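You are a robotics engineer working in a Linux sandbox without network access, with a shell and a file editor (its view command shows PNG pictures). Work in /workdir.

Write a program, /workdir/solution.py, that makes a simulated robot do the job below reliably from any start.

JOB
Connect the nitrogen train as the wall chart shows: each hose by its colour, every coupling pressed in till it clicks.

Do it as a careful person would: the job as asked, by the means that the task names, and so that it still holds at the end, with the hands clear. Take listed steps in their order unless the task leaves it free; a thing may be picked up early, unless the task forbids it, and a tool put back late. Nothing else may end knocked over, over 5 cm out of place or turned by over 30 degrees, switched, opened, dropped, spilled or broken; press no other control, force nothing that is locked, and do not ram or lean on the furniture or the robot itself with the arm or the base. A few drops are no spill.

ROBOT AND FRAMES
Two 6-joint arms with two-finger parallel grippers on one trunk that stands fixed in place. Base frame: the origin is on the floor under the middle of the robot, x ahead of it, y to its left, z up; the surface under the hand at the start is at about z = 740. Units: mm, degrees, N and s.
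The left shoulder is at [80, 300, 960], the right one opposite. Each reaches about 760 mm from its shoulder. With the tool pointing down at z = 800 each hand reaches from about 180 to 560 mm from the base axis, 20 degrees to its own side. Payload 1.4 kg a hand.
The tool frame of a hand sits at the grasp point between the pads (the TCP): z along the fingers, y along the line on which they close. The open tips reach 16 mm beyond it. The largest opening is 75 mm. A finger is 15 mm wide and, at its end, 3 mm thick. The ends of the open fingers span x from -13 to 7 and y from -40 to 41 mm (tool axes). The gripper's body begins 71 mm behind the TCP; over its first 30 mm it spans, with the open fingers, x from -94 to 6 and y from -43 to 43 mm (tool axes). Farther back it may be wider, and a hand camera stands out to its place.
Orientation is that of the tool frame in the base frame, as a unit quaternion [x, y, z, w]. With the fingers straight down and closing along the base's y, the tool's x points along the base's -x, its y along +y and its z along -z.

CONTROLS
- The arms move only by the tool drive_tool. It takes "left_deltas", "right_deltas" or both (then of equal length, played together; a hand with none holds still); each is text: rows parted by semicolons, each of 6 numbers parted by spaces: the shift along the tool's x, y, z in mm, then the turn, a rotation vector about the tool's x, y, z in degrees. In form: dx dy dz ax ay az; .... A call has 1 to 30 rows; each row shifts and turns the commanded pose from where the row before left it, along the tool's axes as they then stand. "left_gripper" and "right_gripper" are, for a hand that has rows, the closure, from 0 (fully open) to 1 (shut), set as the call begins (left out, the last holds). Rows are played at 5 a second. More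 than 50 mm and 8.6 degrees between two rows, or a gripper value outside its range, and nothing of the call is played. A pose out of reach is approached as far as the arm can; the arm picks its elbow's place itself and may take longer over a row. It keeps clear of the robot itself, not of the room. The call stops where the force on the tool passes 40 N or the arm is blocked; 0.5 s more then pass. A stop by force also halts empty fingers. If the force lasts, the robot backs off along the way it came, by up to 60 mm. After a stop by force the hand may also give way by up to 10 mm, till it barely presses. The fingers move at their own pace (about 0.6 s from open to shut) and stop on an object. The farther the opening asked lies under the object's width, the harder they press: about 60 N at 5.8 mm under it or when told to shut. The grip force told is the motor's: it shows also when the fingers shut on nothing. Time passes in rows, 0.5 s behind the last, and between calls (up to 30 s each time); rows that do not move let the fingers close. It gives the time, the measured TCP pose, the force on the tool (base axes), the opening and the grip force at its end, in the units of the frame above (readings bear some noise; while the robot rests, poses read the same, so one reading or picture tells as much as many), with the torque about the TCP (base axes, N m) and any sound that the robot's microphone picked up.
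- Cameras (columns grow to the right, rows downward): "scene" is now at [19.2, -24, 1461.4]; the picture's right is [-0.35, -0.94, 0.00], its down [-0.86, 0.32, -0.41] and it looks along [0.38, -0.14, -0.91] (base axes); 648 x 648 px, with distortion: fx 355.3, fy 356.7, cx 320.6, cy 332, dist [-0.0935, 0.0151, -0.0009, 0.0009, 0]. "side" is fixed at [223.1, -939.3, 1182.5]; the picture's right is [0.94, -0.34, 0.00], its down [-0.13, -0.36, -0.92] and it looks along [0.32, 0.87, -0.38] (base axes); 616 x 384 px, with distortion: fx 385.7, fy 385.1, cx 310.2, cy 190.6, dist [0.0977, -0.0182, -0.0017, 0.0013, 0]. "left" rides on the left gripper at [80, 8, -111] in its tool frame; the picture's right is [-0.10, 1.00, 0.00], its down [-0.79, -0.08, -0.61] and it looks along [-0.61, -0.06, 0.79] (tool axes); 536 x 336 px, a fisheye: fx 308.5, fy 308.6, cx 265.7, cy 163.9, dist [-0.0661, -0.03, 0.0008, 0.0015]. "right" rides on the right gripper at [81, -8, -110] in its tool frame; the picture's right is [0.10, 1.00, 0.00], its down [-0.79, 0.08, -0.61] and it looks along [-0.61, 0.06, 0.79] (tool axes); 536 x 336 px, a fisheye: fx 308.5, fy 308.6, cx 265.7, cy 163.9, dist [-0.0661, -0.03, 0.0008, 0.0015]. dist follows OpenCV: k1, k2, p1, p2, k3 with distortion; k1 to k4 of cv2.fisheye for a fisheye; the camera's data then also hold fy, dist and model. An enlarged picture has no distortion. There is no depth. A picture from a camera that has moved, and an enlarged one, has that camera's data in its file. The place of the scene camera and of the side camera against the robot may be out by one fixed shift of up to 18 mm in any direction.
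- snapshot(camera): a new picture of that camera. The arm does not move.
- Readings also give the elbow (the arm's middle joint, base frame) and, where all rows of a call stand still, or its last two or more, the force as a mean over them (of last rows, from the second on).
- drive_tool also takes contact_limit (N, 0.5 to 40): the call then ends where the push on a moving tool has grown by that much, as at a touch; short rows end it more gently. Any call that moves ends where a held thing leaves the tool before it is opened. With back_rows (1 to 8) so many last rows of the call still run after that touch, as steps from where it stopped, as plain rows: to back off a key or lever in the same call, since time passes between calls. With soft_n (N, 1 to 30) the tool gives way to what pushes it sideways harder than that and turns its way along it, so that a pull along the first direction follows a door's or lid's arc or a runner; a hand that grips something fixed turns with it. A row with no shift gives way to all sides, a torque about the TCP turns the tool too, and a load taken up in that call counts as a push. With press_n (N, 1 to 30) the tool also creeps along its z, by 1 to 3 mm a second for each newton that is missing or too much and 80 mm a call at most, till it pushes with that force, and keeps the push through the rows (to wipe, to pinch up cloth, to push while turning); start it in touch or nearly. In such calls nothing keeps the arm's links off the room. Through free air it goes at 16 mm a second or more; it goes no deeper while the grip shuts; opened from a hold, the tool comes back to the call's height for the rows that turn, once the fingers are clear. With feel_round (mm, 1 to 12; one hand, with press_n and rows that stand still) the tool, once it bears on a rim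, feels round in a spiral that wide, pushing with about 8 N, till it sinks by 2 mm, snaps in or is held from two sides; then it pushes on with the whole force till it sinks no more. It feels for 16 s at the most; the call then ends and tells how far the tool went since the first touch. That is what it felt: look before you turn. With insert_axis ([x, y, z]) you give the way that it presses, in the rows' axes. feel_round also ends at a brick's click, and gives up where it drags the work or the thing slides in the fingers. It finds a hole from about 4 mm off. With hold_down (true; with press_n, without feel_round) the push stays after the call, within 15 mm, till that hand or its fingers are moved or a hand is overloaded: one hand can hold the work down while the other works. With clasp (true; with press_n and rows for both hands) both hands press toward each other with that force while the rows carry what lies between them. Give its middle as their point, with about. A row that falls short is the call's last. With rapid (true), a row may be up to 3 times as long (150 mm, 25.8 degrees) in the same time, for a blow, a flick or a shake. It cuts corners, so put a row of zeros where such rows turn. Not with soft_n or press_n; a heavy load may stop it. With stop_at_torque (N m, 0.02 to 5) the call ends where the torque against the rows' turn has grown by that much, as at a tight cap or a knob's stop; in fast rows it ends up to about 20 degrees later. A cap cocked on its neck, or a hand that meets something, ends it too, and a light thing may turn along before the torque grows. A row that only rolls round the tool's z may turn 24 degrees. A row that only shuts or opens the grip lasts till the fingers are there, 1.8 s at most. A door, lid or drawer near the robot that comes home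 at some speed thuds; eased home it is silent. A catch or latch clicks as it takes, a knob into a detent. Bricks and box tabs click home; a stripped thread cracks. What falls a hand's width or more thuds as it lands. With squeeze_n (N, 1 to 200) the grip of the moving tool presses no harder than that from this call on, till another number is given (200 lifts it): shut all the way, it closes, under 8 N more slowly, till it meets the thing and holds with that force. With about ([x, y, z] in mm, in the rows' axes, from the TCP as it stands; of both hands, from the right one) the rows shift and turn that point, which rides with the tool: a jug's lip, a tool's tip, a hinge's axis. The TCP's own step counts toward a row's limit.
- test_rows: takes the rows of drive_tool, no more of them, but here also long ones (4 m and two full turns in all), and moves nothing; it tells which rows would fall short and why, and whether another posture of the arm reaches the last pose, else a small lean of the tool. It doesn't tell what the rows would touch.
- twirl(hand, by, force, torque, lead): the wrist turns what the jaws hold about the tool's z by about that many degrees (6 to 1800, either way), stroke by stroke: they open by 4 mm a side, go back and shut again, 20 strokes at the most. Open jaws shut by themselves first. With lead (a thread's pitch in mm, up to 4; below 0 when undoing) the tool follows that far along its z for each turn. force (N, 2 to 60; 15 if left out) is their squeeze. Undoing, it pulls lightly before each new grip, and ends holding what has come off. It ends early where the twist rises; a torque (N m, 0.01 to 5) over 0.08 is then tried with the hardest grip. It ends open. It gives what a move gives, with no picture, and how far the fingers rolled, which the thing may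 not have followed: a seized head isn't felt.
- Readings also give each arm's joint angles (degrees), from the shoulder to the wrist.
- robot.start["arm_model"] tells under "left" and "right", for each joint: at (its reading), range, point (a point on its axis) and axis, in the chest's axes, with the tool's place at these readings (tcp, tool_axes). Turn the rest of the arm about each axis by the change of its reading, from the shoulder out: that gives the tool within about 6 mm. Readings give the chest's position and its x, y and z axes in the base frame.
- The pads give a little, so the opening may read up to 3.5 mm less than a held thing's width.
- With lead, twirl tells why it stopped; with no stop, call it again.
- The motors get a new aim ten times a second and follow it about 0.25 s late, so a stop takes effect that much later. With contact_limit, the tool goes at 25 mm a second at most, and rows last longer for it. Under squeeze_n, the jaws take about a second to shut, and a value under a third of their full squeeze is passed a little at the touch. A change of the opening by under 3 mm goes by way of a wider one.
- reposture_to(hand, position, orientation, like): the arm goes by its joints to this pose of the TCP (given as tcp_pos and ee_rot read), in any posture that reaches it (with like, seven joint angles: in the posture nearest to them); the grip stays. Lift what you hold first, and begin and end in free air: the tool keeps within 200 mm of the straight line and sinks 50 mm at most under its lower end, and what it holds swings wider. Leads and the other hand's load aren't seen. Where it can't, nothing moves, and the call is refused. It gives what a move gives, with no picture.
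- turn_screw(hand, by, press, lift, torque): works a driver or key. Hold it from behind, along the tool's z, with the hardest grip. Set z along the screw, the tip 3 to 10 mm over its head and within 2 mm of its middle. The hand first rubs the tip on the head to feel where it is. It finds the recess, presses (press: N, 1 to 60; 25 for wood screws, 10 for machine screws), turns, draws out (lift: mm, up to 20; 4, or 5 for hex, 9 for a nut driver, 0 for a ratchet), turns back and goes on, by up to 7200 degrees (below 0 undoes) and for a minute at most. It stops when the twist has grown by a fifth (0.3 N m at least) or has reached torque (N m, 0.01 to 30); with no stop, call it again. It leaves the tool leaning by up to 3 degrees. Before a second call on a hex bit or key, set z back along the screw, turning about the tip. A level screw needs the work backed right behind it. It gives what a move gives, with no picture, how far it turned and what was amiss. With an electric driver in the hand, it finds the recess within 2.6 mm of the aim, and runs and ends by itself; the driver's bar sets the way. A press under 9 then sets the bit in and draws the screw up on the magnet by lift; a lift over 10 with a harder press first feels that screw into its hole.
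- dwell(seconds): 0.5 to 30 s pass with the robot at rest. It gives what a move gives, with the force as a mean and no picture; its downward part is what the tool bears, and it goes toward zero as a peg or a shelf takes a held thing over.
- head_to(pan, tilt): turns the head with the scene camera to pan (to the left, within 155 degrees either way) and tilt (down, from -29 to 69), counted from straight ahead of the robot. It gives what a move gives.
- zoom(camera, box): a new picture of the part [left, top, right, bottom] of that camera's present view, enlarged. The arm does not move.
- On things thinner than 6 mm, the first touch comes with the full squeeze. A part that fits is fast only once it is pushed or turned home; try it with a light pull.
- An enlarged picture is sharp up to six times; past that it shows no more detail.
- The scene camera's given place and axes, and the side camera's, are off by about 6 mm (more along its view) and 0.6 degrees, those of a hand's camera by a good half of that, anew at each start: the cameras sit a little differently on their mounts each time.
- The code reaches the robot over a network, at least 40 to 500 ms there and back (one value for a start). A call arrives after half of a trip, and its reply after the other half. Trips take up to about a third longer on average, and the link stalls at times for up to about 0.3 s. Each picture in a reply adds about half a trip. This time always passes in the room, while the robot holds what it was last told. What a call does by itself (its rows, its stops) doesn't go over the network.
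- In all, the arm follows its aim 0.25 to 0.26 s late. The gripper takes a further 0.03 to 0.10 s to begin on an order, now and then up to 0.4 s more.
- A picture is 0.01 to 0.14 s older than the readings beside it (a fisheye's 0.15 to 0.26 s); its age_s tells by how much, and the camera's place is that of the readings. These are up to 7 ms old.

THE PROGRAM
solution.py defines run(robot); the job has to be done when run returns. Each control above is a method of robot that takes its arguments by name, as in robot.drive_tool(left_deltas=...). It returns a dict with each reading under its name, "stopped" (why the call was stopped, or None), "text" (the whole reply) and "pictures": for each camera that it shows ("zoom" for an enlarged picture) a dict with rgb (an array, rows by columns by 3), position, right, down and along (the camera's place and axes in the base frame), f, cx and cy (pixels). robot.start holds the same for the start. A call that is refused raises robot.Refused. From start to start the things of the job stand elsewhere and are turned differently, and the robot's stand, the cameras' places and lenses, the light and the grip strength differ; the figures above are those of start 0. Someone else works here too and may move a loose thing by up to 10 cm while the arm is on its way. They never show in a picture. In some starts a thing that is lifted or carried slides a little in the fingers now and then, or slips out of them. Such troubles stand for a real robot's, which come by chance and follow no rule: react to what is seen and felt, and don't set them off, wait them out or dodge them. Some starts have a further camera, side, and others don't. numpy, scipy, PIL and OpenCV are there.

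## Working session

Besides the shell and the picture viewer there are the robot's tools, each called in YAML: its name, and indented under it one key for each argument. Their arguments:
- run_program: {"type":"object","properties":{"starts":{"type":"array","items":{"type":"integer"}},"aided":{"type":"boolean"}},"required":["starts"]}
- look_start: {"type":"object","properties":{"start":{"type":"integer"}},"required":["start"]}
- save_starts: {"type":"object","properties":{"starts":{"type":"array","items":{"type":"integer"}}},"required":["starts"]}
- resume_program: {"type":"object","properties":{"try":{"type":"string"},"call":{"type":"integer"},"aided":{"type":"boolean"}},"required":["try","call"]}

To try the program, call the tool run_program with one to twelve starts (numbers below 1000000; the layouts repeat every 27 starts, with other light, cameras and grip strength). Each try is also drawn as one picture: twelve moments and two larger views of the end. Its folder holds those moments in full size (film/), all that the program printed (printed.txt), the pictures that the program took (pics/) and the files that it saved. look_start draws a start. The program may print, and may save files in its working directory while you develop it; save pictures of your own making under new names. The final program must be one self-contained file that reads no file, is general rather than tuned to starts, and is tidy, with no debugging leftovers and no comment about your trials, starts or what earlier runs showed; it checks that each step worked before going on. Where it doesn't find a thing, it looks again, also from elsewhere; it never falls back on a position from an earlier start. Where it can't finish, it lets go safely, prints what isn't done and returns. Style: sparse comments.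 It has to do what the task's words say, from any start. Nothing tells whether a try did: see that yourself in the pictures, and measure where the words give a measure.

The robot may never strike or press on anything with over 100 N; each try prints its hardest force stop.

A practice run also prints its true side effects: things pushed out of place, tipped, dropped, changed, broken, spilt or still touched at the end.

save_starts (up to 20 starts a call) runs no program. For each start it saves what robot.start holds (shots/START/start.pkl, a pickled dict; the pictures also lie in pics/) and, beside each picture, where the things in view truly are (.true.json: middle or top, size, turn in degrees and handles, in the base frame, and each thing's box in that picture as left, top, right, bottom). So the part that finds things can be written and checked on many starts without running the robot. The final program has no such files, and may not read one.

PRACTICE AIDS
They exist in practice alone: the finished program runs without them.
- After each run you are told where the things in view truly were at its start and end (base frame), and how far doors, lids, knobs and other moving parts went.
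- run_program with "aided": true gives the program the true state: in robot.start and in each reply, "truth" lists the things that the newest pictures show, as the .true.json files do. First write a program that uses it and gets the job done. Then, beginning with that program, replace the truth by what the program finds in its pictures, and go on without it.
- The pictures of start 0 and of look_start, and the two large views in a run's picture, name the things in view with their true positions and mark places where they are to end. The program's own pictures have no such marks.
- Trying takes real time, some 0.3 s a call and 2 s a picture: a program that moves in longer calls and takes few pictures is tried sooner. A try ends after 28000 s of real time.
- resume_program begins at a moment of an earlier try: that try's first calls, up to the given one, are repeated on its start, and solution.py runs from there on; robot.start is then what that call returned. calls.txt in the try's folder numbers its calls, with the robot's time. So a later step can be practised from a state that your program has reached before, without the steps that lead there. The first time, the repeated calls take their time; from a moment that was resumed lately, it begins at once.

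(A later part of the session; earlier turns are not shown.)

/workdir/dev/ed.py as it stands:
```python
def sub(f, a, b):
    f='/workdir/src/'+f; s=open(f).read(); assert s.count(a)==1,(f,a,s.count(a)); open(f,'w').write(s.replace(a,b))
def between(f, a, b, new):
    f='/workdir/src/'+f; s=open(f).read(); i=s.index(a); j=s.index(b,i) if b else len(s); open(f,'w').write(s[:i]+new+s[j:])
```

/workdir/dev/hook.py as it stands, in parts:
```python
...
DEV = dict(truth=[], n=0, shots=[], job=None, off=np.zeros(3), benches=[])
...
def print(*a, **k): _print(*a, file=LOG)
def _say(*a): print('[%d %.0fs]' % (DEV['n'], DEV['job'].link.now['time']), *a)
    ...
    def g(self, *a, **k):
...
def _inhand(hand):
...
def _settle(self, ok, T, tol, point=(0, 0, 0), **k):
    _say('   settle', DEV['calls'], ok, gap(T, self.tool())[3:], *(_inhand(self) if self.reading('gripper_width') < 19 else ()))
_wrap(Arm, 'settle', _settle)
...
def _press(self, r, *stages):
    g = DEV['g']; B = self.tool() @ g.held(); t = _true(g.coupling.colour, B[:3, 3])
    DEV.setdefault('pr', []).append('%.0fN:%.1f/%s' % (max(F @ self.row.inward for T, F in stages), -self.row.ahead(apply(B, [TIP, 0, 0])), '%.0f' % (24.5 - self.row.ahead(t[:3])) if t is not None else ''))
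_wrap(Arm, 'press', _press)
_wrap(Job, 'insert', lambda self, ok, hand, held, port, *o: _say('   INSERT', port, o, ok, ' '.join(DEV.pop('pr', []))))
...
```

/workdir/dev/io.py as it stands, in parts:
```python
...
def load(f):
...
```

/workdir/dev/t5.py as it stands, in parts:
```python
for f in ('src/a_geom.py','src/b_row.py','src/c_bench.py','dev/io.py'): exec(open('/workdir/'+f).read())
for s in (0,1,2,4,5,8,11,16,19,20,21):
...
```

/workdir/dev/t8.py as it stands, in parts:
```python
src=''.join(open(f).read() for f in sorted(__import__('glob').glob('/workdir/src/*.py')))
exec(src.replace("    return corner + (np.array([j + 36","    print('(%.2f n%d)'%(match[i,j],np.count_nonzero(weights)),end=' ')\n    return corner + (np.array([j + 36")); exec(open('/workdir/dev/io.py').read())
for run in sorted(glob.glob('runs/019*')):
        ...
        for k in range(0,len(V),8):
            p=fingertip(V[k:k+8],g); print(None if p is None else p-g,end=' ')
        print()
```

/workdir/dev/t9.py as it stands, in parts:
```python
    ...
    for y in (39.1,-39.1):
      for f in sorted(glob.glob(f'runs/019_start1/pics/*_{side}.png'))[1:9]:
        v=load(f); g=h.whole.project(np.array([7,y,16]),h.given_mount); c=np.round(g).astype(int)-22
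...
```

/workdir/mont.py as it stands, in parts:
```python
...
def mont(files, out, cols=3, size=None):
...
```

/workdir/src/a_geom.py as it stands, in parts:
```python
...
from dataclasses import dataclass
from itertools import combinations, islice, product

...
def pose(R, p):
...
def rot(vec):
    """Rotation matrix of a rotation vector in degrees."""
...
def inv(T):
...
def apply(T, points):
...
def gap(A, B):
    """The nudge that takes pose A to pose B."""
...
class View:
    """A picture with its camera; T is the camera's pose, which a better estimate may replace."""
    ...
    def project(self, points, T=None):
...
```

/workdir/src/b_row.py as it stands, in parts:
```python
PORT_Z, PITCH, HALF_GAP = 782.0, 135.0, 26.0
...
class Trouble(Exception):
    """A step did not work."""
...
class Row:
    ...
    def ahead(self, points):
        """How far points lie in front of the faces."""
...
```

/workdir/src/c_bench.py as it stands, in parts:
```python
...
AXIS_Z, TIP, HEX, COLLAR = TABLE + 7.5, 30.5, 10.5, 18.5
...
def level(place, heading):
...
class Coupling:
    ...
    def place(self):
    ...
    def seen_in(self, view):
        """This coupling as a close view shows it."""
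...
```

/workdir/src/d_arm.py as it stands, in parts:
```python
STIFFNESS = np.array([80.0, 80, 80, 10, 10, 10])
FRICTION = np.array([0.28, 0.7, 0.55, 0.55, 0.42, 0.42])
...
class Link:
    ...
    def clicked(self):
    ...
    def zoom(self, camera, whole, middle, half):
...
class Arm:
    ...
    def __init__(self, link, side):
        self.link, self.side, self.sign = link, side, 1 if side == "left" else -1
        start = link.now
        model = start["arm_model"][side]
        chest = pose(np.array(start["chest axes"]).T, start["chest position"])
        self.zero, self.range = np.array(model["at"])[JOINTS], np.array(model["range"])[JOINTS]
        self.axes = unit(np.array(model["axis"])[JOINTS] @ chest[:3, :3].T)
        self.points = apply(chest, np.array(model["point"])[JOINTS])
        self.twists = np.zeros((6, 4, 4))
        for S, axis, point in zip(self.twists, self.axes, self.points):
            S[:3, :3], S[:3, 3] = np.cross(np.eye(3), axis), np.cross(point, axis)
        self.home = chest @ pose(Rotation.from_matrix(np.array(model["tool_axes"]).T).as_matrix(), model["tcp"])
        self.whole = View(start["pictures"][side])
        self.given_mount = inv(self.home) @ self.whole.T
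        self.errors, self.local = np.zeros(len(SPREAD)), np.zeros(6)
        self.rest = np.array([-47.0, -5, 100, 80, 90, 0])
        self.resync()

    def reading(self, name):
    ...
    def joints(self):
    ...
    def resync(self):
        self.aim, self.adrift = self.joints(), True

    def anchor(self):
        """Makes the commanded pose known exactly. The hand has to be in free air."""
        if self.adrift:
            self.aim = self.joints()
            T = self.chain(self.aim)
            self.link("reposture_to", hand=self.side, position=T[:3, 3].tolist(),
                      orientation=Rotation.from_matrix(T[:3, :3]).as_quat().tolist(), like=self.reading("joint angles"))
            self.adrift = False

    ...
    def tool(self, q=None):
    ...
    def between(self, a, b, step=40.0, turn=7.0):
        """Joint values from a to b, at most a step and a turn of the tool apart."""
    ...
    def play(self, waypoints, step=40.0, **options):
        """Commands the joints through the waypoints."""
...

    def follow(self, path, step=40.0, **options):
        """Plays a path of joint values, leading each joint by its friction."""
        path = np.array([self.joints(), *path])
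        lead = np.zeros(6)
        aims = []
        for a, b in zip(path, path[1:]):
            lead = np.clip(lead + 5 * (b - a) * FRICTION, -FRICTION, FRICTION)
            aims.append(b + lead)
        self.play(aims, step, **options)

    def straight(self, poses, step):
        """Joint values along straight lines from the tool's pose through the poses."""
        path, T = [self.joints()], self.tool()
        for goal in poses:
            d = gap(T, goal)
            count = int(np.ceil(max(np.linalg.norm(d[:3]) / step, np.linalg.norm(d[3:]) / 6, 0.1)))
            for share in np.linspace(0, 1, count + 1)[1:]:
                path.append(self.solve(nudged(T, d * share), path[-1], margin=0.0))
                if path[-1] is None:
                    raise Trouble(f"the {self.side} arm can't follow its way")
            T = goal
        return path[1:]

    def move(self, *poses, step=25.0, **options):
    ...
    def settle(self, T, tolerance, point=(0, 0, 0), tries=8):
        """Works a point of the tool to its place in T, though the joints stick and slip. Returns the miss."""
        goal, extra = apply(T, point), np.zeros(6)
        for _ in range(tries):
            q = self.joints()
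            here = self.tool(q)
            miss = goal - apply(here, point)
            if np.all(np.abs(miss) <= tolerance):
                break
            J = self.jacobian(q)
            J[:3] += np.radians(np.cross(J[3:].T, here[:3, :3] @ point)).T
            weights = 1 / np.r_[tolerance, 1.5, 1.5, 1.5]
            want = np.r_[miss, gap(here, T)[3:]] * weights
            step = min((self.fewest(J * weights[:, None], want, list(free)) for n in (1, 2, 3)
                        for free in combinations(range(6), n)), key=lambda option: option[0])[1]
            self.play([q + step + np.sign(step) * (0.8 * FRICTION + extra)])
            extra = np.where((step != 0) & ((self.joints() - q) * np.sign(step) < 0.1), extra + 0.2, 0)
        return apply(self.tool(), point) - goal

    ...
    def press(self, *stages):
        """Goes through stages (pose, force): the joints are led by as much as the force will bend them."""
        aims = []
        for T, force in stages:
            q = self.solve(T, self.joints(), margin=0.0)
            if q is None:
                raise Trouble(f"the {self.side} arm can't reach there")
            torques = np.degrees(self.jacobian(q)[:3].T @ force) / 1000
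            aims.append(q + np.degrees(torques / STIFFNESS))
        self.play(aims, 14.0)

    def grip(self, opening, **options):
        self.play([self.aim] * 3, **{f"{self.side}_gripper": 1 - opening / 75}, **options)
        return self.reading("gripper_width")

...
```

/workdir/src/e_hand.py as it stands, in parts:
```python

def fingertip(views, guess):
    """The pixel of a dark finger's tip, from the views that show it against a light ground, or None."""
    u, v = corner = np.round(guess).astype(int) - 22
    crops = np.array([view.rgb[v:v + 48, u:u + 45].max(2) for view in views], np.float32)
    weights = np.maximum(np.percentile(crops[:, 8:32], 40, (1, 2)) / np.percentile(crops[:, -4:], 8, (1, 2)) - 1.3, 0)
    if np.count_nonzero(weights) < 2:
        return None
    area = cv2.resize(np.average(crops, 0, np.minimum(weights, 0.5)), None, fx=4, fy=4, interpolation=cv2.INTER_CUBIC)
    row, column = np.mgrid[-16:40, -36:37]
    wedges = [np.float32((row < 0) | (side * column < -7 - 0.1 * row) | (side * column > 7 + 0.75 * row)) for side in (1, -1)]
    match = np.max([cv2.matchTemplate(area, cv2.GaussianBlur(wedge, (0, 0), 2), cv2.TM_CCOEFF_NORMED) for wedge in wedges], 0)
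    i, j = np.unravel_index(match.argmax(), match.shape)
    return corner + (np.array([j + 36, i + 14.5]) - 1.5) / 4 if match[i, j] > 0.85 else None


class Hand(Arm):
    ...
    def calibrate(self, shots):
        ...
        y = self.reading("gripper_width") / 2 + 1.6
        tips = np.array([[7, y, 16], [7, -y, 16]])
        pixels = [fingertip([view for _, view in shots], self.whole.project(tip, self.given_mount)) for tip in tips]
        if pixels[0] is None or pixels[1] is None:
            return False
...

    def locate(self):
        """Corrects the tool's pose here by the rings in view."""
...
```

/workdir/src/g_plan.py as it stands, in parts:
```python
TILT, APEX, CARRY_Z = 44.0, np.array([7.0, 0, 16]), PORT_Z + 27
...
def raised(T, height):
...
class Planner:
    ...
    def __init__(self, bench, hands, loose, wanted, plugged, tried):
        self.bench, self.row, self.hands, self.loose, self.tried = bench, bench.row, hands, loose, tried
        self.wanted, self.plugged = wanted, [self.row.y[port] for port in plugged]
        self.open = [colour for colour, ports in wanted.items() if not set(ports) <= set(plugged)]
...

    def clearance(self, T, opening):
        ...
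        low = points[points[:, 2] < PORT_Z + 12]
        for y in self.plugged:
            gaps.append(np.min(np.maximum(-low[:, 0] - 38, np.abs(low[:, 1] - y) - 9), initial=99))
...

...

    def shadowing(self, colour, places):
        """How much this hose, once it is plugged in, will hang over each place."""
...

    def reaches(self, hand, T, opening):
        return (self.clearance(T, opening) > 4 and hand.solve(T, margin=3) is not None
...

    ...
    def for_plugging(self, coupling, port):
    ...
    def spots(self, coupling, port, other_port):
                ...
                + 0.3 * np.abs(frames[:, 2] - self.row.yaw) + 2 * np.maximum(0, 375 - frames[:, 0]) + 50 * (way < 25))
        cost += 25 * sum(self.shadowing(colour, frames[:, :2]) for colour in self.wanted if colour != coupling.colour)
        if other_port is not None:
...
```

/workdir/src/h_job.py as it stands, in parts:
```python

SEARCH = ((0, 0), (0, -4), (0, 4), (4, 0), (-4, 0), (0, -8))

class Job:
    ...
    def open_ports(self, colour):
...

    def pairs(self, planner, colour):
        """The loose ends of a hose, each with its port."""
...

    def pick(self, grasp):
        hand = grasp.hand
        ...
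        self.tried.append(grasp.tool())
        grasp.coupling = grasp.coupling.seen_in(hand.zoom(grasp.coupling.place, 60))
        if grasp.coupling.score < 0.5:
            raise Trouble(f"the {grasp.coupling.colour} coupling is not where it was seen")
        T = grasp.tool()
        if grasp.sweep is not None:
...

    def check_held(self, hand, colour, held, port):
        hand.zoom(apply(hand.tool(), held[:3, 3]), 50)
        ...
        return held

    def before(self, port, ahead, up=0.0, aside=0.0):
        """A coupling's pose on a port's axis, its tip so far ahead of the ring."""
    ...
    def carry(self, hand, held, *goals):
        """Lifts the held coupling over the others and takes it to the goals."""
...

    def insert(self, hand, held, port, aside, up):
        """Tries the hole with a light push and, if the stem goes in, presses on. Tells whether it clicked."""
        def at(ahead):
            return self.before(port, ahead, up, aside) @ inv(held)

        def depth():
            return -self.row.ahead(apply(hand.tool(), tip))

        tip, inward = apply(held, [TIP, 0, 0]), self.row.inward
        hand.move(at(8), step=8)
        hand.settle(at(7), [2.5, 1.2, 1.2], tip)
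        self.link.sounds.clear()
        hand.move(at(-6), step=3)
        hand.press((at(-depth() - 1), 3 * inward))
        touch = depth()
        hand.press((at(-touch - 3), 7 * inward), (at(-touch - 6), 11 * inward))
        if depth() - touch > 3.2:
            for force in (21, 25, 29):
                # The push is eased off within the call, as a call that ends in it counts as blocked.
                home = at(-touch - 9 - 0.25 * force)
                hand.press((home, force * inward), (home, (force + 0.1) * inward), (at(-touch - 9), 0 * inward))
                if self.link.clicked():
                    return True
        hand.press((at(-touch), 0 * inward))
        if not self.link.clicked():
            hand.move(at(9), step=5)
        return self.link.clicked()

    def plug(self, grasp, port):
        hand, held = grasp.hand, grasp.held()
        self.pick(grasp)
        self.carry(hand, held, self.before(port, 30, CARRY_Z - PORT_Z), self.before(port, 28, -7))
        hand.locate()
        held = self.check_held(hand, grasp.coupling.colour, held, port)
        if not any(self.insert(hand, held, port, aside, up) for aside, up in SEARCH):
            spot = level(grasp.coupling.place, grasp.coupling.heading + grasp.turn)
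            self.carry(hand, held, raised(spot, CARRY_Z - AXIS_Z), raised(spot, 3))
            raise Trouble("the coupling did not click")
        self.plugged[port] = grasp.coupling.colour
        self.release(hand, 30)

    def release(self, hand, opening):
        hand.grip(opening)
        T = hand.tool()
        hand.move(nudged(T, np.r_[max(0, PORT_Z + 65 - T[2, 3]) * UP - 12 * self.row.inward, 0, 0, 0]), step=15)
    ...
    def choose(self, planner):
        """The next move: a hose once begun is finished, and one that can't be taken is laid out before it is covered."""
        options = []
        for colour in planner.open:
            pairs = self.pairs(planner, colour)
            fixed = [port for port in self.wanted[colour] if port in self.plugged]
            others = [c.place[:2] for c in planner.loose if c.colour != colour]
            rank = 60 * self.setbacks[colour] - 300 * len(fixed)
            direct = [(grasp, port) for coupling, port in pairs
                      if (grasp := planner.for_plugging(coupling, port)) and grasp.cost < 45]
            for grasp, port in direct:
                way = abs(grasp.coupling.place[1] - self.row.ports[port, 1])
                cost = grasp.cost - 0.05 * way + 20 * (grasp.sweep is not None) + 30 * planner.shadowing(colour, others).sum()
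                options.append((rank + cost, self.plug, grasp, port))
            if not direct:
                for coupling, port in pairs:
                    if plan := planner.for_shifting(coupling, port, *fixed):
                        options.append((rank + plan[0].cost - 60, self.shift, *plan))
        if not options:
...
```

```bash
cd /workdir; python3 - <<'EOF'
exec(open('/workdir/dev/ed.py').read())
sub('e_hand.py','''    wedges = [np.float32((row < 0) | (side * column < -7 - 0.1 * row) | (side * column > 7 + 0.75 * row)) for side in (1, -1)]
    match = np.max([cv2.matchTemplate(area, cv2.GaussianBlur(wedge, (0, 0), 2), cv2.TM_CCOEFF_NORMED) for wedge in wedges], 0)
''','''    wedge = np.float32((row < 0) | (side * column < -10 - 0.1 * row) | (side * column > 4 + 0.75 * row))
    match = cv2.matchTemplate(area, cv2.GaussianBlur(wedge, (0, 0), 2), cv2.TM_CCOEFF_NORMED)
''')
sub('e_hand.py','i + 14.5]','i + 18]')
sub('e_hand.py','def fingertip(views, guess):','def fingertip(views, guess, side):')
sub('e_hand.py','''        pixels = [fingertip([view for _, view in shots], self.whole.project(tip, self.given_mount)) for tip in tips]
''','''        views = [view for _, view in shots]
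        pixels = [fingertip(views, self.whole.project(tip, self.given_mount), np.sign(tip[1])) for tip in tips]
''')
EOF
sed -i 's/fingertip(V\[k:k+8\],g)/fingertip(V[k:k+8],g,np.sign(y))/' dev/t8.py; python3 dev/t8.py; cat > dev/t10.py <<'EOF'
exec(''.join(open(f).read() for f in sorted(__import__('glob').glob('/workdir/src/*.py')))); exec(open('/workdir/dev/io.py').read())
import sys; sys.path.insert(0,'/workdir'); from mont import mont
ims=[]
for run in ('019_start0','019_start1','019_start2'):
  S=[s for s in pickle.load(open(f'runs/{run}/shots.pkl','rb')) if s['width']<19]
  for s in S[1::2]:
    v=View.__new__(View); v.__dict__.update(s['view']); im=v.rgb[...,::-1].copy()
    B=s['tool']@s['held']; t=s['truth']; d=inv(B)[:3,:3]@(t[:3]-apply(B,[6,0,0])); p=-t[4]-np.degrees(np.arcsin(B[2,0]))
    cv2.putText(im,'%d x%.0f z%.1f p%.0f'%(s['n'],d[0],d[2],p),(5,30),0,1,(0,255,255),2); ims.append(im)
    for P in ([18.5,0,8],[-10.5,0,-7.5]): cv2.circle(im,tuple(v.project(apply(B,P)).astype(int)),4,(255,0,255),-1)
print(len(ims)); mont(ims[:15],'v/m.png',5,310)
EOF
python3 dev/t10.py
```

```text
019_start0 left (0.96 n5) [1.46 3.23] 
019_start0 left (0.92 n4) [-2.13  3.7 ] 
019_start0 right (0.94 n6) [-5.32 -7.55] 
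019_start0 right (0.92 n4) [-3.5  -7.35] 
019_start1 left (0.96 n5) [ 5.59 -1.41] (0.96 n6) [ 5.59 -1.41] (0.95 n6) [ 5.59 -1.66] 
019_start1 left (0.89 n4) [ 5.83 -1.41] (0.93 n5) [ 5.83 -1.66] (0.94 n6) [ 5.58 -1.41] 
019_start1 right (0.94 n6) [-4.22  3.93] (0.91 n6) [-4.22  4.18] (0.89 n6) [-4.47  3.93] 
019_start1 right (0.92 n4) [1.22 4.95] (0.93 n4) [1.22 4.7 ] (0.95 n5) [1.22 4.95] 
019_start2 left (0.95 n4) [6.93 1.59] 
019_start2 left (0.92 n5) [10.6   1.08] 
019_start2 right (0.92 n7) [ 0.05 -0.59] 
019_start2 right (0.97 n4) [ 3.76 -0.42] 
14
```

View /workdir/v/m.png

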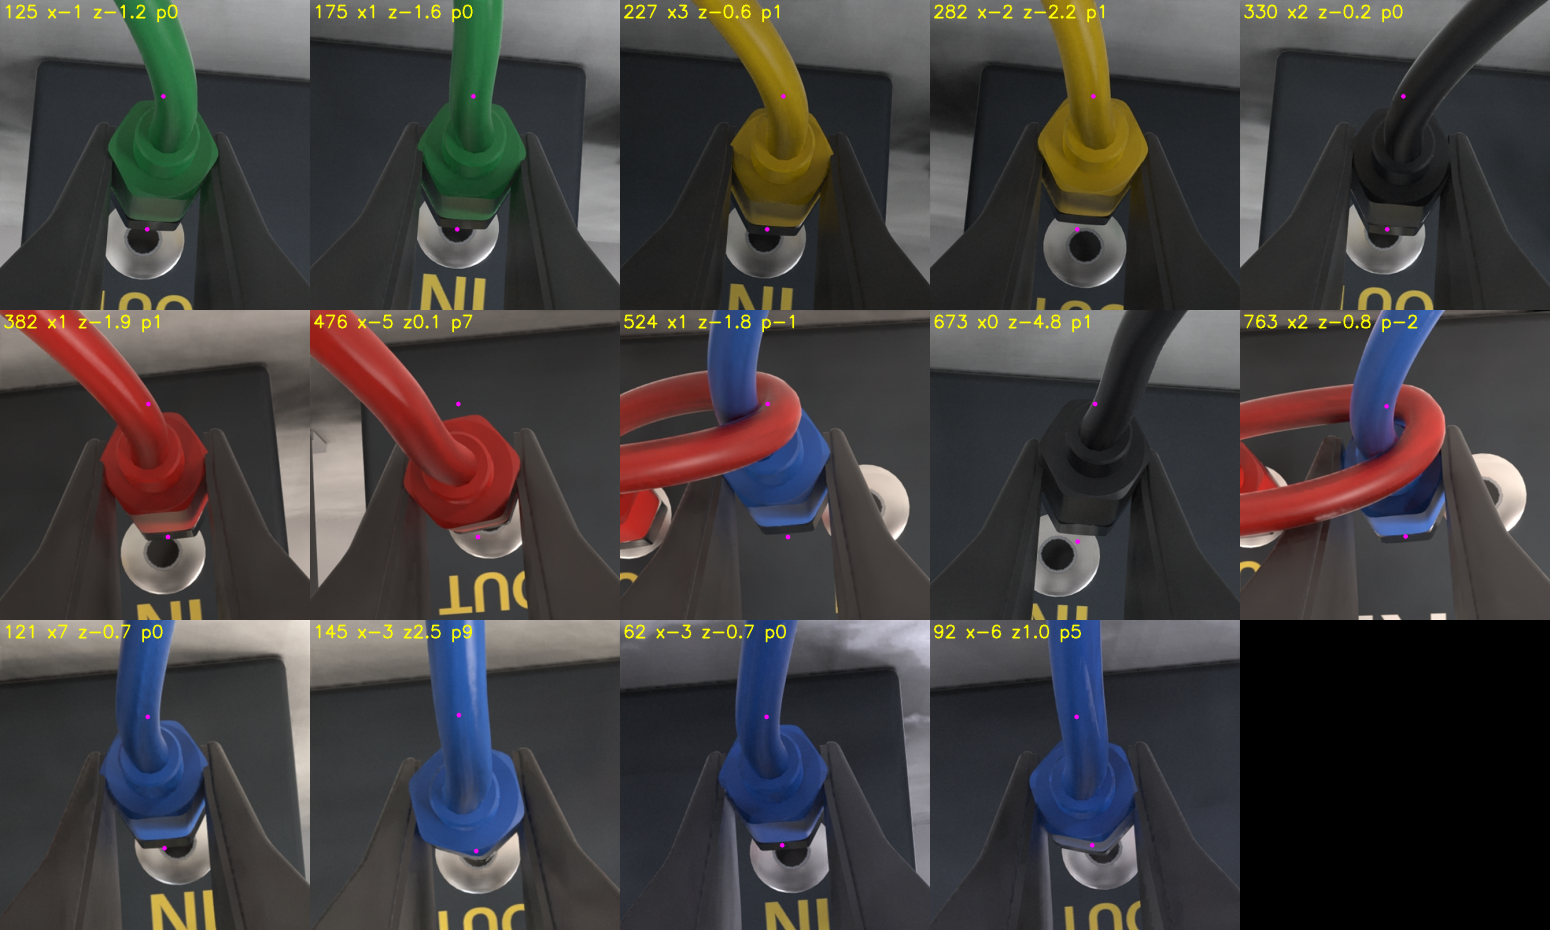

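```bash
cd /workdir
python3 - <<'EOF'
exec(open('/workdir/dev/ed.py').read())
f='d_arm.py'
sub(f,'self.aim, self.adrift = self.joints(), True','self.aim, self.load, self.adrift = self.joints(), np.zeros(6), True')
sub(f,'''            self.aim = self.joints()
            T = self.chain''','''            self.resync()
            T = self.chain''')
between(f,'    def follow(','    def straight','''    def weigh(self):
        """Updates how far a load, such as a hose's pull, bends the joints beyond their friction."""
        lag = self.aim - self.joints()
        self.load = np.clip(self.load, lag - FRICTION, lag + FRICTION)

    def follow(self, path, step=40.0, **options):
        """Plays a path of joint values, leading each joint by its load and friction."""
        path = np.array([self.joints(), *path])
        lead = np.zeros(6)
        aims = []
        for a, b in zip(path, path[1:]):
            lead = np.clip(lead + 5 * (b - a) * FRICTION, -FRICTION, FRICTION)
            aims.append(b + lead + self.load)
        self.play(aims, step, **options)
        self.weigh()

''')
sub(f,'''            self.play([q + step + np.sign(step) * (0.8 * FRICTION + extra)])
''','''            self.play([q + self.load + step + np.sign(step) * (0.8 * FRICTION + extra)])
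            self.weigh()
''')
sub(f,'extra + 0.2, 0)','extra + 0.1, 0)')
sub(f,'''            aims.append(q + np.degrees(torques / STIFFNESS))
        self.play(aims, 14.0)''','''            aims.append(q + self.load + np.degrees(torques / STIFFNESS))
        self.play(aims, 24.0)''')

f='g_plan.py'
between(f,'    def shadowing','    def reaches','''    def arch(self, colour, places):
        """For this hose once plugged in: how much it hangs over each place, and how much it encloses it."""
        a, b = (self.row.y[port] for port in self.wanted[colour])
        axes = np.array([max(40, 225 - 0.51 * abs(a - b)), abs(a - b) / 2])
        offsets = np.minimum(apply(inv(self.row.T), places)[:, :2] - [-37, (a + b) / 2], [-1, np.inf])
        beyond = np.linalg.norm(offsets, axis=1) * (1 - 1 / np.linalg.norm(offsets / axes, axis=1))
        return np.exp(-(beyond / 25) ** 2), np.clip(0.7 - beyond / 60, 0, 1)

    def hindrance(self, first, later):
        """The cost of plugging one hose before another, which may lie under it or hook it on the way to its port."""
        pairs = self.pairs(later)
        if not pairs:
            return 0
        over, enclosed = self.arch(first, [coupling.place for coupling, _ in pairs])
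        span = self.row.y[list(self.wanted[first])]
        beyond = [abs(self.row.y[port] - np.clip(self.row.y[port], span.min(), span.max())) for _, port in pairs]
        return 15 * over.sum() + enclosed @ np.square(beyond) / 100

    def order_costs(self):
        """For each open hose, the cost of the best order that begins with it."""
        costs = {pair: self.hindrance(*pair) for pair in permutations(self.open, 2)}
        totals = {order: sum(costs[pair] for pair in combinations(order, 2)) for order in permutations(self.open)}
        return {colour: min(total for order, total in totals.items() if order[0] == colour) for colour in self.open}

    def pairs(self, colour):
        """The loose ends of a hose, each with its port."""
        ends = sorted((c for c in self.loose if c.colour == colour), key=lambda c: -c.place[1])
        return list(zip(ends, (port for port in self.wanted[colour] if port not in self.plugged)))

''')
sub(f,'self.wanted, self.plugged = wanted, [self.row.y[port] for port in plugged]','self.wanted, self.plugged = wanted, plugged')
sub(f,'for y in self.plugged:','for y in self.row.y[list(self.plugged)]:')
sub(f,'''        cost += 25 * sum(self.shadowing(colour, frames[:, :2]) for colour in self.wanted if colour != coupling.colour)''',
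'''        cost += 25 * sum(self.arch(colour, frames * [1, 1, 0])[0] for colour in self.wanted if colour != coupling.colour)''')
sub('a_geom.py','combinations, islice, product','combinations, islice, permutations, product')

f='h_job.py'
sub(f,'SEARCH = ((0, 0), (0, -4), (0, 4), (4, 0), (-4, 0), (0, -8))','''SEARCH = ((0, 0), (0, 3), (0, -3), (3, 0), (-3, 0), (3, 3.5), (-3, 3.5), (3, -3.5), (-3, -3.5), (0, 6.5), (0, -6.5))
PUSHES = ((21, 0), (24, 5), (26, -4), (29, 2))''')
between(f,'    def pairs(','    def pick','')
sub(f,'''        grasp.coupling = grasp.coupling.seen_in(hand.zoom(grasp.coupling.place, 60))
        if grasp.coupling.score < 0.5:
            raise Trouble(f"the {grasp.coupling.colour} coupling is not where it was seen")
''','''        seen = grasp.coupling.seen_in(hand.zoom(grasp.coupling.place, 60))
        if seen.score < 0.5:
            raise Trouble(f"the {seen.colour} coupling is not where it was seen")
''')
between(f,'    def check_held','    def before','')
between(f,'    def insert','    def release','''    def insert(self, hand, held, port, aside, up):
        """Tries the hole with a light push and, if the stem goes in, presses on. Tells whether it latched."""
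        def at(deep, rock=0):
            T = self.before(port, -deep, up, aside) @ pose(np.eye(3), [TIP - 6, 0, 0])
            return T @ pose(rot([0, -rock, 0]), [0, 0, 0]) @ pose(np.eye(3), [6 - TIP, 0, 0]) @ inv(held)

        def push(*stages):
            try:
                hand.press(*((T, force * self.row.inward) for T, force in stages))
            except Trouble:
                if hand.reading("gripper_width") < 11:
                    raise
            return depth()

        def depth():
            return -self.row.ahead(apply(hand.tool(), tip))

        tip = apply(held, [TIP, 0, 0])
        hand.move(at(-5), step=8)
        hand.settle(at(-4), [2, 1.1, 1.1], tip, tries=6)
        self.link.sounds.clear()
        load = hand.load
        hand.move(at(3), step=2.5)
        hand.load = load
        touch = push((at(max(depth(), 1) + 2), 3))
        if push((at(touch + 6), 12), (at(touch + 6), 12.1), (at(touch + 5), 7)) - touch > 3.2:
            for force, rock in PUSHES:
                # The push is eased off within the call, as a call that ends in it counts as blocked.
                home = at(touch + 9 + 0.25 * force, rock)
                push((at(touch + 7, rock), 8), (home, force), (home, force + 0.1), (at(touch + 9, rock), 0))
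                if self.link.clicked():
                    break
        else:
            push((at(touch), 0))
        if self.link.clicked():
            return True
        hand.move(at(-5), step=5)
        return False

    def plug(self, grasp, port):
        hand, held = grasp.hand, grasp.held()
        if len(self.open_ports(grasp.coupling.colour)) == 1:
            # The hose of a second end comes down from its port and lifts the coupling's rear.
            held = held @ pose(rot([0, 3, 0]), [0, 0, 1.0])
        self.pick(grasp)
        self.carry(hand, held, self.before(port, 30, CARRY_Z - PORT_Z), self.before(port, 26, -6))
        hand.settle(self.before(port, 26, -7) @ inv(held), [5, 2.5, 3], apply(held, [TIP, 0, 0]), tries=4)
        hand.locate()
        if not any(self.insert(hand, held, port, aside, up) for aside, up in SEARCH):
            spot = level(grasp.coupling.place, grasp.coupling.heading + grasp.turn)
            self.carry(hand, held, raised(spot, CARRY_Z - AXIS_Z), raised(spot, 3))
            raise Trouble("the coupling did not click")
        self.plugged[port] = grasp.coupling.colour
        self.release(hand, 30)

''')
sub(f,'''        hand.grip(opening)
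        T = hand.tool()''','''        hand.aim_here()
        hand.grip(opening)
        T = hand.tool()''')
sub('d_arm.py','''    def grip(self''','''    def aim_here(self):
        """Stops leading the joints, so that the hand stays put when it lets go of its load."""
        if np.abs(self.aim - self.joints()).max() > 1:
            self.play([self.joints()])
        self.load = np.zeros(6)

    def grip(self''')
between(f,'        options = []\n        for colour in planner.open','            if not direct','''        options = []
        for colour, order_cost in planner.order_costs().items():
            pairs = planner.pairs(colour)
            fixed = [port for port in self.wanted[colour] if port in self.plugged]
            rank = order_cost + 60 * self.setbacks[colour] - 500 * len(fixed)
            direct = [(grasp, port) for coupling, port in pairs
                      if (grasp := planner.for_plugging(coupling, port)) and grasp.cost < 45]
            ways = {port: abs(coupling.place[1] - self.row.ports[port, 1]) for coupling, port in pairs}
            for grasp, port in direct:
                cost = grasp.cost + 0.15 * (max(ways.values()) - ways[port]) + 10 * (grasp.sweep is not None)
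                options.append((rank + cost, self.plug, grasp, port))
''')
sub(f,'options.append((rank + plan[0].cost - 60, self.shift, *plan))','options.append((rank + plan[0].cost - 20, self.shift, *plan))')
f='/workdir/dev/hook.py'; s=open(f).read()
s=s.replace("""-self.row.ahead(apply(B, [TIP, 0, 0])), '%.0f' % (24.5 - self.row.ahead(t[:3])) if t is not None else ''))""",
"""-self.row.ahead(apply(B, [TIP, 0, 0])), '%.0f' % (24.5 - self.row.ahead(t[:3])) if t is not None else ''))
    if len(DEV['pr']) == 1: DEV['pr'].insert(0, str((apply(B, [TIP, 0, 0]) - apply(stages[0][0] @ g.held(), [TIP, 0, 0]))[1:]))""")
s=s.replace("_say('   settle', DEV['calls'], ok, gap(T, self.tool())[3:], *(_inhand(self) if self.reading('gripper_width') < 19 else ()))",
 "(DEV['calls'] > 2 or tol[1] < 1.5) and _say('   settle', DEV['calls'], ok, 'load', self.load, *(_inhand(self) if self.reading('gripper_width') < 19 else ()))")
open(f,'w').write(s)
EOF
./build.sh dev
```

```text
(no output)
```

run_program:
  starts: [0]
  aided: true

```text
start 0: the program ran to its end; ended at 783 s after 871 calls; force stops 0; side effects: none; picture: runs/020_start0/film.png
truly, at the start (base frame, mm): blue hose middle [230.0, 51.0, 743.0]; blue coupling middle [332.0, 77.0, 747.0], turned -90.0 degrees; blue coupling middle [332.0, 27.0, 747.0], turned -89.0 degrees; red hose middle [329.0, 166.0, 743.0]; red coupling middle [434.0, 165.0, 747.0], turned -105.0 degrees; red coupling middle [421.0, 116.0, 747.0], turned -105.0 degrees; yellow hose middle [261.0, -318.0, 743.0]; yellow coupling middle [346.0, -256.0, 747.0], turned -68.0 degrees; yellow coupling middle [364.0, -303.0, 747.0], turned -68.0 degrees; green hose middle [301.0, -46.0, 743.0]; green coupling middle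 [404.0, -68.0, 747.0], turned -116.0 degrees; green coupling middle [381.0, -113.0, 747.0], turned -116.0 degrees; black hose middle [287.0, -476.0, 743.0]; black coupling middle [366.0, -407.0, 747.0], turned -63.0 degrees; black coupling middle [389.0, -452.0, 747.0], turned -62.0 degrees
truly, at the end (base frame, mm): blue hose middle [348.0, 128.0, 768.0]; blue coupling middle [448.0, 212.0, 782.0], turned -86.0 degrees; blue coupling middle [448.0, 53.0, 782.0], turned -91.0 degrees; red hose middle [403.0, 98.0, 778.0]; red coupling middle [448.0, 162.0, 781.0], turned -93.0 degrees; red coupling middle [448.0, -55.0, 782.0], turned -95.0 degrees; yellow hose middle [362.0, -233.0, 766.0]; yellow coupling middle [447.0, -110.0, 782.0], turned -87.0 degrees; yellow coupling middle [445.0, -326.0, 781.0], turned -90.0 degrees; green hose middle [358.0, -261.0, 761.0]; green coupling middle [448.0, -191.0, 781.0], turned -91.0 degrees; green coupling middle [448.0, -378.0, 783.0], turned -92.0 degrees; black hose middle [365.0, -374.0, 765.0]; black coupling middle [448.0, -244.0, 782.0], turned -88.0 degrees; black coupling middle [448.0, -487.0, 782.0], turned -92.0 degrees; funnel middle [-60.0, 690.0, 962.0], turned -160.0 degrees
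plugged 10 {'yellow': 0, 'black': 0, 'green': 2, 'red': 0, 'blue': 1} real 1433
```

```bash
cd /workdir; grep -v "seen\|snap None" $(ls -d runs/* | tail -1)/log.txt | cut -c1-200
```

```text
[25 28s] calib left True 8 [3, 4, 3, 7, 5, 1, 2, 4] [-0.2  0.5  0.6  0.3 -0.4  2.4 11.  18.1  3.1 -3.6 -1.7 -3.4  0.3 -1.8  3.3  0.1 -0.   0.1]
[42 53s] calib right True 8 [2, 4, 4, 8, 5, 4, 2, 4] [-0.4  0.1  0.8  3.7  0.3 -0.4 25.  16.8 -4.6 -3.9  1.2 -5.6  2.2  3.1 -1.8 -0.3  0.1  0. ]
[46 58s] scene offset [ 4.9 15.   0. ]
[46 58s] SURVEY 1 blu(135,92,0|0.99) blu(134,42,0|0.99) red(44,133,-14|0.98) red(32,182,-12|0.97) yel(121,-244,24|0.99) yel(102,-290,24|0.99) gre(83,-96,-26|0.98) gre(61,-51,-24|0.97) bla(78,-439,24|0
[86 58s] PLUG right yellow y-244 st-3 tilt44 turn0 open32 clutter0 cost-5 sweep None 4
[93 76s]    grip 15.1 F [-1.0, -0.3, 1.7] true-nominal [ 2.7 -0.1  0.6] yaw -1 pitch 1
[100 85s]    settle 3 [-1.5  0.9  0.1] load [-0.  -0.2 -0.2 -0.1 -0.1 -0.2] true-nominal [ 0.   0.5 -0.3] yaw -0 pitch 0
[105 91s]    INSERT 4 (0, 0) False [-0.2 -0. ] 3N:1.1/1 12N:2.2/1 0N:-0.4/1
[112 97s]    settle 6 [-1.8 -0.4  0.4] load [-0.  -0.7 -0.3 -0.1  0.2 -0.2] true-nominal [-0.6  0.9 -0.6] yaw -0 pitch 0
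[117 104s]    INSERT 4 (0, 3) False [-0.8  1.6] 3N:1.2/1 12N:2.4/1 0N:-0.7/-0
[119 105s]    settle 1 [0.4 0.8 0.9] load [-0.  -0.3 -0.  -0.3 -0.  -0.2] true-nominal [1.1 1.5 0.4] yaw 0 pitch -2
[124 112s]    INSERT 4 (0, -3) False [-0.3 -0.2] 3N:1.1/1 12N:2.3/1 0N:-1.2/-0
[127 114s]    settle 2 [-0.1 -0.5 -0.1] load [-0.  -0.5 -0.2 -0.2  0.1 -0.2] true-nominal [ 0.6 -0.1 -0.6] yaw -0 pitch -2
[132 120s]    INSERT 4 (3, 0) False [-1.2  1.4] 3N:1.4/1 12N:2.5/1 0N:-0.3/-0
[139 127s]    settle 6 [-2.2 -0.2  0.8] load [-0.1 -0.2  0.2 -0.5 -0.3 -0.1] true-nominal [-0.2  1.4  0.2] yaw 0 pitch 0
[143 134s]    INSERT 4 (-3, 0) True [-0.   0.6] 3N:2.2/2 12N:9.2/8 21N:12.3/13
[149 142s] SURVEY 2 blu(135,92,0|0.99) blu(134,42,0|0.99) red(44,133,-14|0.98) red(32,182,-14|0.97) yel(96,-235,-54|0.97) gre(83,-96,-26|0.98) gre(61,-51,-24|0.97) bla(78,-439,24|0.95) bla(101,-395,26
[187 142s] PLUG right yellow y-235 st-3 tilt44 turn0 open32 clutter0 cost-5 sweep None 7
[193 159s]    grip 15.0 F [-0.7, 1.8, 1.2] true-nominal [-1.2  1.9 -0.8] yaw 1 pitch -0
[195 162s]    locate 3 [ 0.9  1.7  0.7  0.2 -0.   0. ]
[202 169s]    settle 6 [-0.1  0.  -0.6] load [ 0.  -0.2 -0.3  0.7  0.  -0.5] true-nominal [-1.9 -0.7 -0.4] yaw 0 pitch -8
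[206 177s]    INSERT 7 (0, 0) True [1.  1.6] 3N:4.2/2 12N:9.9/7 21N:14.8/13
[212 183s] SURVEY 3 blu(135,92,0|0.99) blu(134,42,0|0.99) red(45,133,-14|0.98) red(32,182,-14|0.97) gre(61,-51,-24|0.97) gre(84,-96,-26|0.93) bla(78,-439,24|0.95) bla(101,-395,28|0.95)
[250 183s] PLUG right black y-395 st-3 tilt44 turn0 open32 clutter0 cost-8 sweep None 6
[256 200s]    grip 15.1 F [-0.2, -0.6, 0.7] true-nominal [ 1.   0.6 -0.3] yaw 1 pitch -1
[260 206s]    settle 1 [-0.   0.6 -0.9] load [ 0.2  0.6 -0.4  0.1  0.1  0. ] true-nominal [-1.1  0.8  0. ] yaw 1 pitch -0
[265 213s]    INSERT 6 (0, 0) False [ 0.6 -2.2] 3N:2.8/1 12N:3.9/1 0N:1.5/-0
[266 214s]    settle 0 [-1.5  0.7  0.5] load [-0.  -0.2 -0.4  0.1 -0.2  0. ] true-nominal [-2.6  0.7 -0.6] yaw 1 pitch 0
[271 221s]    INSERT 6 (0, 3) False [-0.8 -0.1] 3N:3.1/1 12N:4.3/1 0N:1.9/1
[273 222s]    settle 1 [-1.1 -0.7 -0. ] load [-0.  -0.1 -0.1 -0.2 -0.2  0.1] true-nominal [-2.1  0.9 -0.1] yaw 0 pitch 0
[278 229s]    INSERT 6 (0, -3) False [-0.8 -0.5] 3N:2.8/1 12N:4.0/1 0N:2.0/-0
[280 231s]    settle 1 [ 0.4 -0.1  1. ] load [ 0.4 -0.4 -0.2 -0.2  0.4 -0. ] true-nominal [-1.5  1.4  0.3] yaw 0 pitch -2
[285 238s]    INSERT 6 (3, 0) False [-0.2  0.8] 3N:3.2/1 12N:4.3/1 0N:1.4/-1
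[286 239s]    settle 0 [-1.9 -0.   0.5] load [ 0.4 -0.2  0.1 -1.2  0.4 -0. ] true-nominal [-2.2  1.4 -0.3] yaw -0 pitch -1
[290 247s]    INSERT 6 (-3, 0) True [0.5 2.4] 3N:3.9/1 12N:11.5/8 21N:15.0/13
[296 255s] SURVEY 4 blu(135,92,0|0.99) blu(134,42,0|0.99) red(44,133,-14|0.98) red(32,182,-12|0.97) gre(61,-52,-28|0.97) gre(84,-96,-26|0.93) bla(88,-360,-48|0.96)
[332 255s] PLUG right black y-360 st-3 tilt44 turn0 open32 clutter0 cost-7 sweep None 9
[338 271s]    grip 15.0 F [0.8, -0.4, 1.0] true-nominal [ 2.1  1.4 -0.1] yaw 0 pitch 0
[343 278s]    settle 0 [-0.8 -0.6  0.6] load [ 0.3 -0.2  0.2 -0.6  0.6 -0.2] true-nominal [ 2.2  0.9 -1. ] yaw 0 pitch -7
[348 285s]    INSERT 9 (0, 0) False [ 4.1 -1.8] 3N:0.8/1 12N:1.6/1 0N:-3.8/-2
[351 288s]    settle 2 [-0.8 -0.1  0.9] load [-0.1 -0.2 -0.7 -0.4  0.2 -0.7] true-nominal [ 2.   2.3 -1.9] yaw 0 pitch -9
[356 294s]    INSERT 9 (0, 3) False [0.4 0.4] 3N:1.6/1 12N:4.7/4 0N:1.5/4
[361 298s]    settle 4 [0.5 0.2 0. ] load [-0.1  0.3 -0.5 -0.6 -0.  -0.3] true-nominal [ 1.8  1.1 -1.3] yaw 0 pitch -7
[366 305s]    INSERT 9 (0, -3) False [ 2.8 -3.5] 3N:0.4/0 12N:1.7/1 0N:-1.5/0
[368 306s]    settle 1 [-0.4  0.5 -0.5] load [ 0.  -0.2 -0.2 -0.6  0.2 -0.3] true-nominal [ 1.7  0.8 -1.8] yaw 0 pitch -7
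[373 313s]    INSERT 9 (3, 0) False [2.3 0.9] 3N:0.6/0 12N:2.1/1 0N:-1.4/0
[377 316s]    settle 3 [-1.9  0.3 -0.1] load [-0.   0.  -0.5  0.3  0.2 -0.6] true-nominal [ 1.3  0.8 -1.4] yaw -1 pitch -6
[381 324s]    INSERT 9 (-3, 0) True [2.8 0.4] 3N:1.8/2 12N:8.8/8 21N:11.4/13
[387 330s] SURVEY 5 blu(135,92,0|0.99) blu(134,42,0|0.99) red(45,133,-14|0.98) red(32,182,-12|0.97) gre(61,-51,-24|0.97) gre(84,-96,-26|0.93)
[423 330s] PLUG right green y-96 st-3 tilt44 turn0 open32 clutter0 cost-2 sweep 32 8
[436 357s]    settle 6 [-0.9 -0.6  0.7] load [ 1.3  1.   0.4  0.7 -3.9 -0.1]
[442 362s]    settle 5 [2.5 2.  2.4] load [ 1.2  1.8  0.3  1.7 -5.7 -0.4]
[443 364s]    grip 15.1 F [2.5, -2.5, 5.0] true-nominal [ 2.  -2.5 -3.1] yaw 3 pitch -1
[448 373s]    settle 4 [-4.9 18.3 -3.4] load [-4.5  0.7 -1.3 -2.  19.7 -4.5] true-nominal [-1.4 10.8 -5.4] yaw 5 pitch 1
[454 379s]   ! None stopped in row 1 (right hand): the arm was blocked; the commanded pose is now the measured one []
the right arm: stopped in row 1 (right hand): the arm was blocked; the commanded pose is now the measured one
[461 386s] SURVEY 6 blu(135,92,0|0.99) blu(135,42,0|0.99) red(45,133,-14|0.98) red(32,182,-12|0.97) gre(57,-298,8|0.97) gre(98,-138,40|0.79)
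[488 386s] PLUG left red y133 st-3 tilt44 turn0 open32 clutter0 cost-3 sweep 20 3
[498 408s]    grip 15.1 F [-1.4, 0.8, 0.2] true-nominal [-1.4  0.  -0.9] yaw 2 pitch 0
[505 417s]    settle 3 [-1.7 -0.5 -0.1] load [ 0.1  0.5 -0.4 -0.  -0.3  0.2] true-nominal [-2.8 -1.4 -0.1] yaw 0 pitch 0
[509 424s]    INSERT 3 (0, 0) True [0.6 1.6] 3N:4.5/0 12N:12.5/7 21N:13.8/12
[516 434s] SURVEY 7 blu(135,42,0|0.99) blu(132,70,-4|0.92) red(68,119,44|0.98) gre(57,-298,8|0.98) gre(98,-138,38|0.79)
[544 434s] PLUG left red y119 st-3 tilt44 turn0 open32 clutter0 cost-2 sweep None 1
[551 453s]    grip 15.1 F [0.1, 1.6, 2.2] true-nominal [-1.1  0.2  1.2] yaw 1 pitch 2
[557 461s]    settle 3 [ 1.3 -0.4 -1.1] load [ 0.2  0.6  0.  -0.8  0.  -0.1] true-nominal [-2.4  0.7  0.9] yaw 0 pitch -4
[561 469s]    INSERT 1 (0, 0) True [-0.  -0.3] 3N:4.9/2 12N:11.8/8 21N:14.7/12
[568 478s] SURVEY 8 blu(135,42,0|0.82) blu(132,70,-8|0.81) gre(57,-298,8|0.97) gre(98,-138,40|0.79)
[597 478s] SHIFT left blue y70 st-3 tilt15 turn0 open25 clutter0 cost8 sweep 32 [375.3  78.9]
[608 501s]    settle 3 [ 2.5 -0.4  0.7] load [ 0.2  1.2  0.5 -0.2 -0.2  0.1]
[609 502s]    grip 15.1 F [0.8, -0.9, 2.7] true-nominal [-2.2 -1.6  0.2] yaw 1 pitch -2
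[617 514s] SURVEY 9 blu(104,79,0|0.93) blu(131,43,6|0.80) gre(57,-298,8|0.97) gre(98,-138,40|0.79)
[636 514s] PLUG right green y-298 st-3 tilt44 turn0 open32 clutter0 cost-6 sweep 0 8
[651 535s]    settle 5 [1.4 0.7 2.4] load [-0.2  1.3 -0.6  3.2  2.3 -0.1]
[652 536s]    grip 15.5 F [-2.2, 1.2, 3.7] true-nominal [-5.2  4.3  0.8] yaw 2 pitch 13
[657 542s]    settle 4 [ 0.4 -2.3 -0.8] load [-0.2  0.1 -0.5 -0.7  1.5 -0.6] true-nominal [-7.2  4.2 -1.4] yaw 1 pitch 14
[658 542s]    locate 1 [-0.1  2.5 -0.8  0.   0.   0. ]
[662 546s]    settle 3 [-0.1 -0.8  1. ] load [-0.1  0.1 -0.5 -0.7  0.6 -0.4] true-nominal [-6.7  0.2 -1. ] yaw 1 pitch 14
[667 554s]    INSERT 8 (0, 0) False [-1.   2.5] 3N:9.1/1 12N:10.0/1 0N:8.0/1
[671 557s]    settle 3 [ 0.  -0.5 -0.2] load [-0.1 -0.2 -0.2  0.1  0.2 -0.2] true-nominal [-6.8 -0.1 -0.7] yaw 1 pitch 14
[678 579s]    INSERT 8 (0, 3) True [0.7 5. ] 3N:9.0/1 12N:14.7/5 21N:14.9/7 24N:16.4/10 26N:17.9/10 29N:19.9/13
[684 585s] SURVEY 10 blu(104,79,0|0.94) blu(131,43,6|0.81) gre(26,-128,38|0.99)
[704 585s] SHIFT right green y-128 st-26 tilt44 turn0 open22 clutter0 cost9 sweep 0 [ 404.7 -191.2]
[715 607s]    grip 4.6 F [0.2, -0.3, 0.1] true-nominal [2.4 1.4 0.8] yaw 1 pitch -0
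[722 616s] SURVEY 11 blu(104,79,-2|0.93) blu(131,43,6|0.80) gre(30,-176,8|0.96)
[741 616s] PLUG right green y-176 st-3 tilt44 turn0 open32 clutter0 cost-4 sweep 10 5
[751 636s]    grip 15.1 F [0.9, 0.0, 0.6] true-nominal [-2.6 -1.6 -1.2] yaw -1 pitch -0
[755 641s]    settle 1 [ 1.6  0.2 -0.2] load [-0.2  0.3 -0.1  0.3 -0.3 -0.1] true-nominal [-3.1  1.1 -1.9] yaw -1 pitch -6
[760 647s]    INSERT 5 (0, 0) False [-1.3 -0.9] 3N:3.6/-0 12N:5.0/1 0N:2.4/-0
[763 650s]    settle 2 [-0.6 -0.6  0.1] load [-0.2 -0.3 -0.1  0.2 -0.2 -0. ] true-nominal [-2.9 -0.2 -2.4] yaw -1 pitch -6
[767 658s]    INSERT 5 (0, 3) True [-1.7  1.3] 3N:4.2/1 12N:10.2/6 21N:15.5/13
[773 666s] SURVEY 12 blu(104,79,0|0.94) blu(131,43,6|0.80)
[792 666s] PLUG left blue y79 st-3 tilt44 turn0 open32 clutter0 cost-2 sweep 32 0
[801 686s]    grip 15.7 F [0.9, 0.1, 1.1] true-nominal [-7.3  1.3 -0.4] yaw -1 pitch 0
[806 694s]    settle 4 [ 5.5 -3.   5.3] load [-0.4  0.8  1.   2.8  4.  -1.5] true-nominal [-7.7 -0.8  0.4] yaw -1 pitch -3
[814 700s]    settle 6 [-0.2  1.8 -0.3] load [-0.8 -0.   0.7  0.1  3.5 -1.5] true-nominal [-8.1 -2.2  0.9] yaw -0 pitch -2
[819 708s]    INSERT 0 (0, 0) False [2.3 4.1] 3N:8.1/-0 12N:9.2/-0 0N:7.1/-1
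[823 711s]    settle 3 [-0.5  1.  -0.8] load [-0.7  0.4  0.6  0.1  2.9 -1.1] true-nominal [-7.7 -2.7  1.1] yaw 0 pitch -2
[828 718s]    INSERT 0 (0, 3) False [0.8 5.1] 3N:7.6/-1 12N:9.0/-0 0N:6.7/-1
[832 722s]    settle 3 [-1.   0.5  1. ] load [-0.6  0.3  0.7  0.5  2.7 -1.1] true-nominal [-8.2 -2.2  0.3] yaw -1 pitch -1
[836 730s]    INSERT 0 (0, -3) True [1.1 3.8] 3N:6.8/-1 12N:15.6/6 21N:19.9/12
[843 739s] SURVEY 13 blu(111,63,-62|0.99)
[843 739s] PLUG left blue y63 st-3 tilt44 turn0 open32 clutter0 cost-1 sweep 32 2
[845 746s]    locate 1 [ 1.3  1.7  0.6  0.  -0.1  0.1]
[853 756s]    grip 15.1 F [-1.1, -0.9, 2.3] true-nominal [-0.5 -1.5 -0.6] yaw 0 pitch 1
[861 766s]    settle 5 [1.1 0.2 0.7] load [ 0.1  0.5  0.1 -0.3 -0.1  0.6] true-nominal [-5.  -1.7  1.6] yaw -0 pitch -8
[865 774s]    INSERT 2 (0, 0) True [1.7 0.2] 3N:6.7/1 12N:12.7/6 21N:16.1/12
[871 782s] SURVEY 14 
[871 782s] plugged {4: 'yellow', 7: 'yellow', 6: 'black', 9: 'black', 3: 'red', 1: 'red', 8: 'green', 5: 'green', 0: 'blue', 2: 'blue'} real 1433
```

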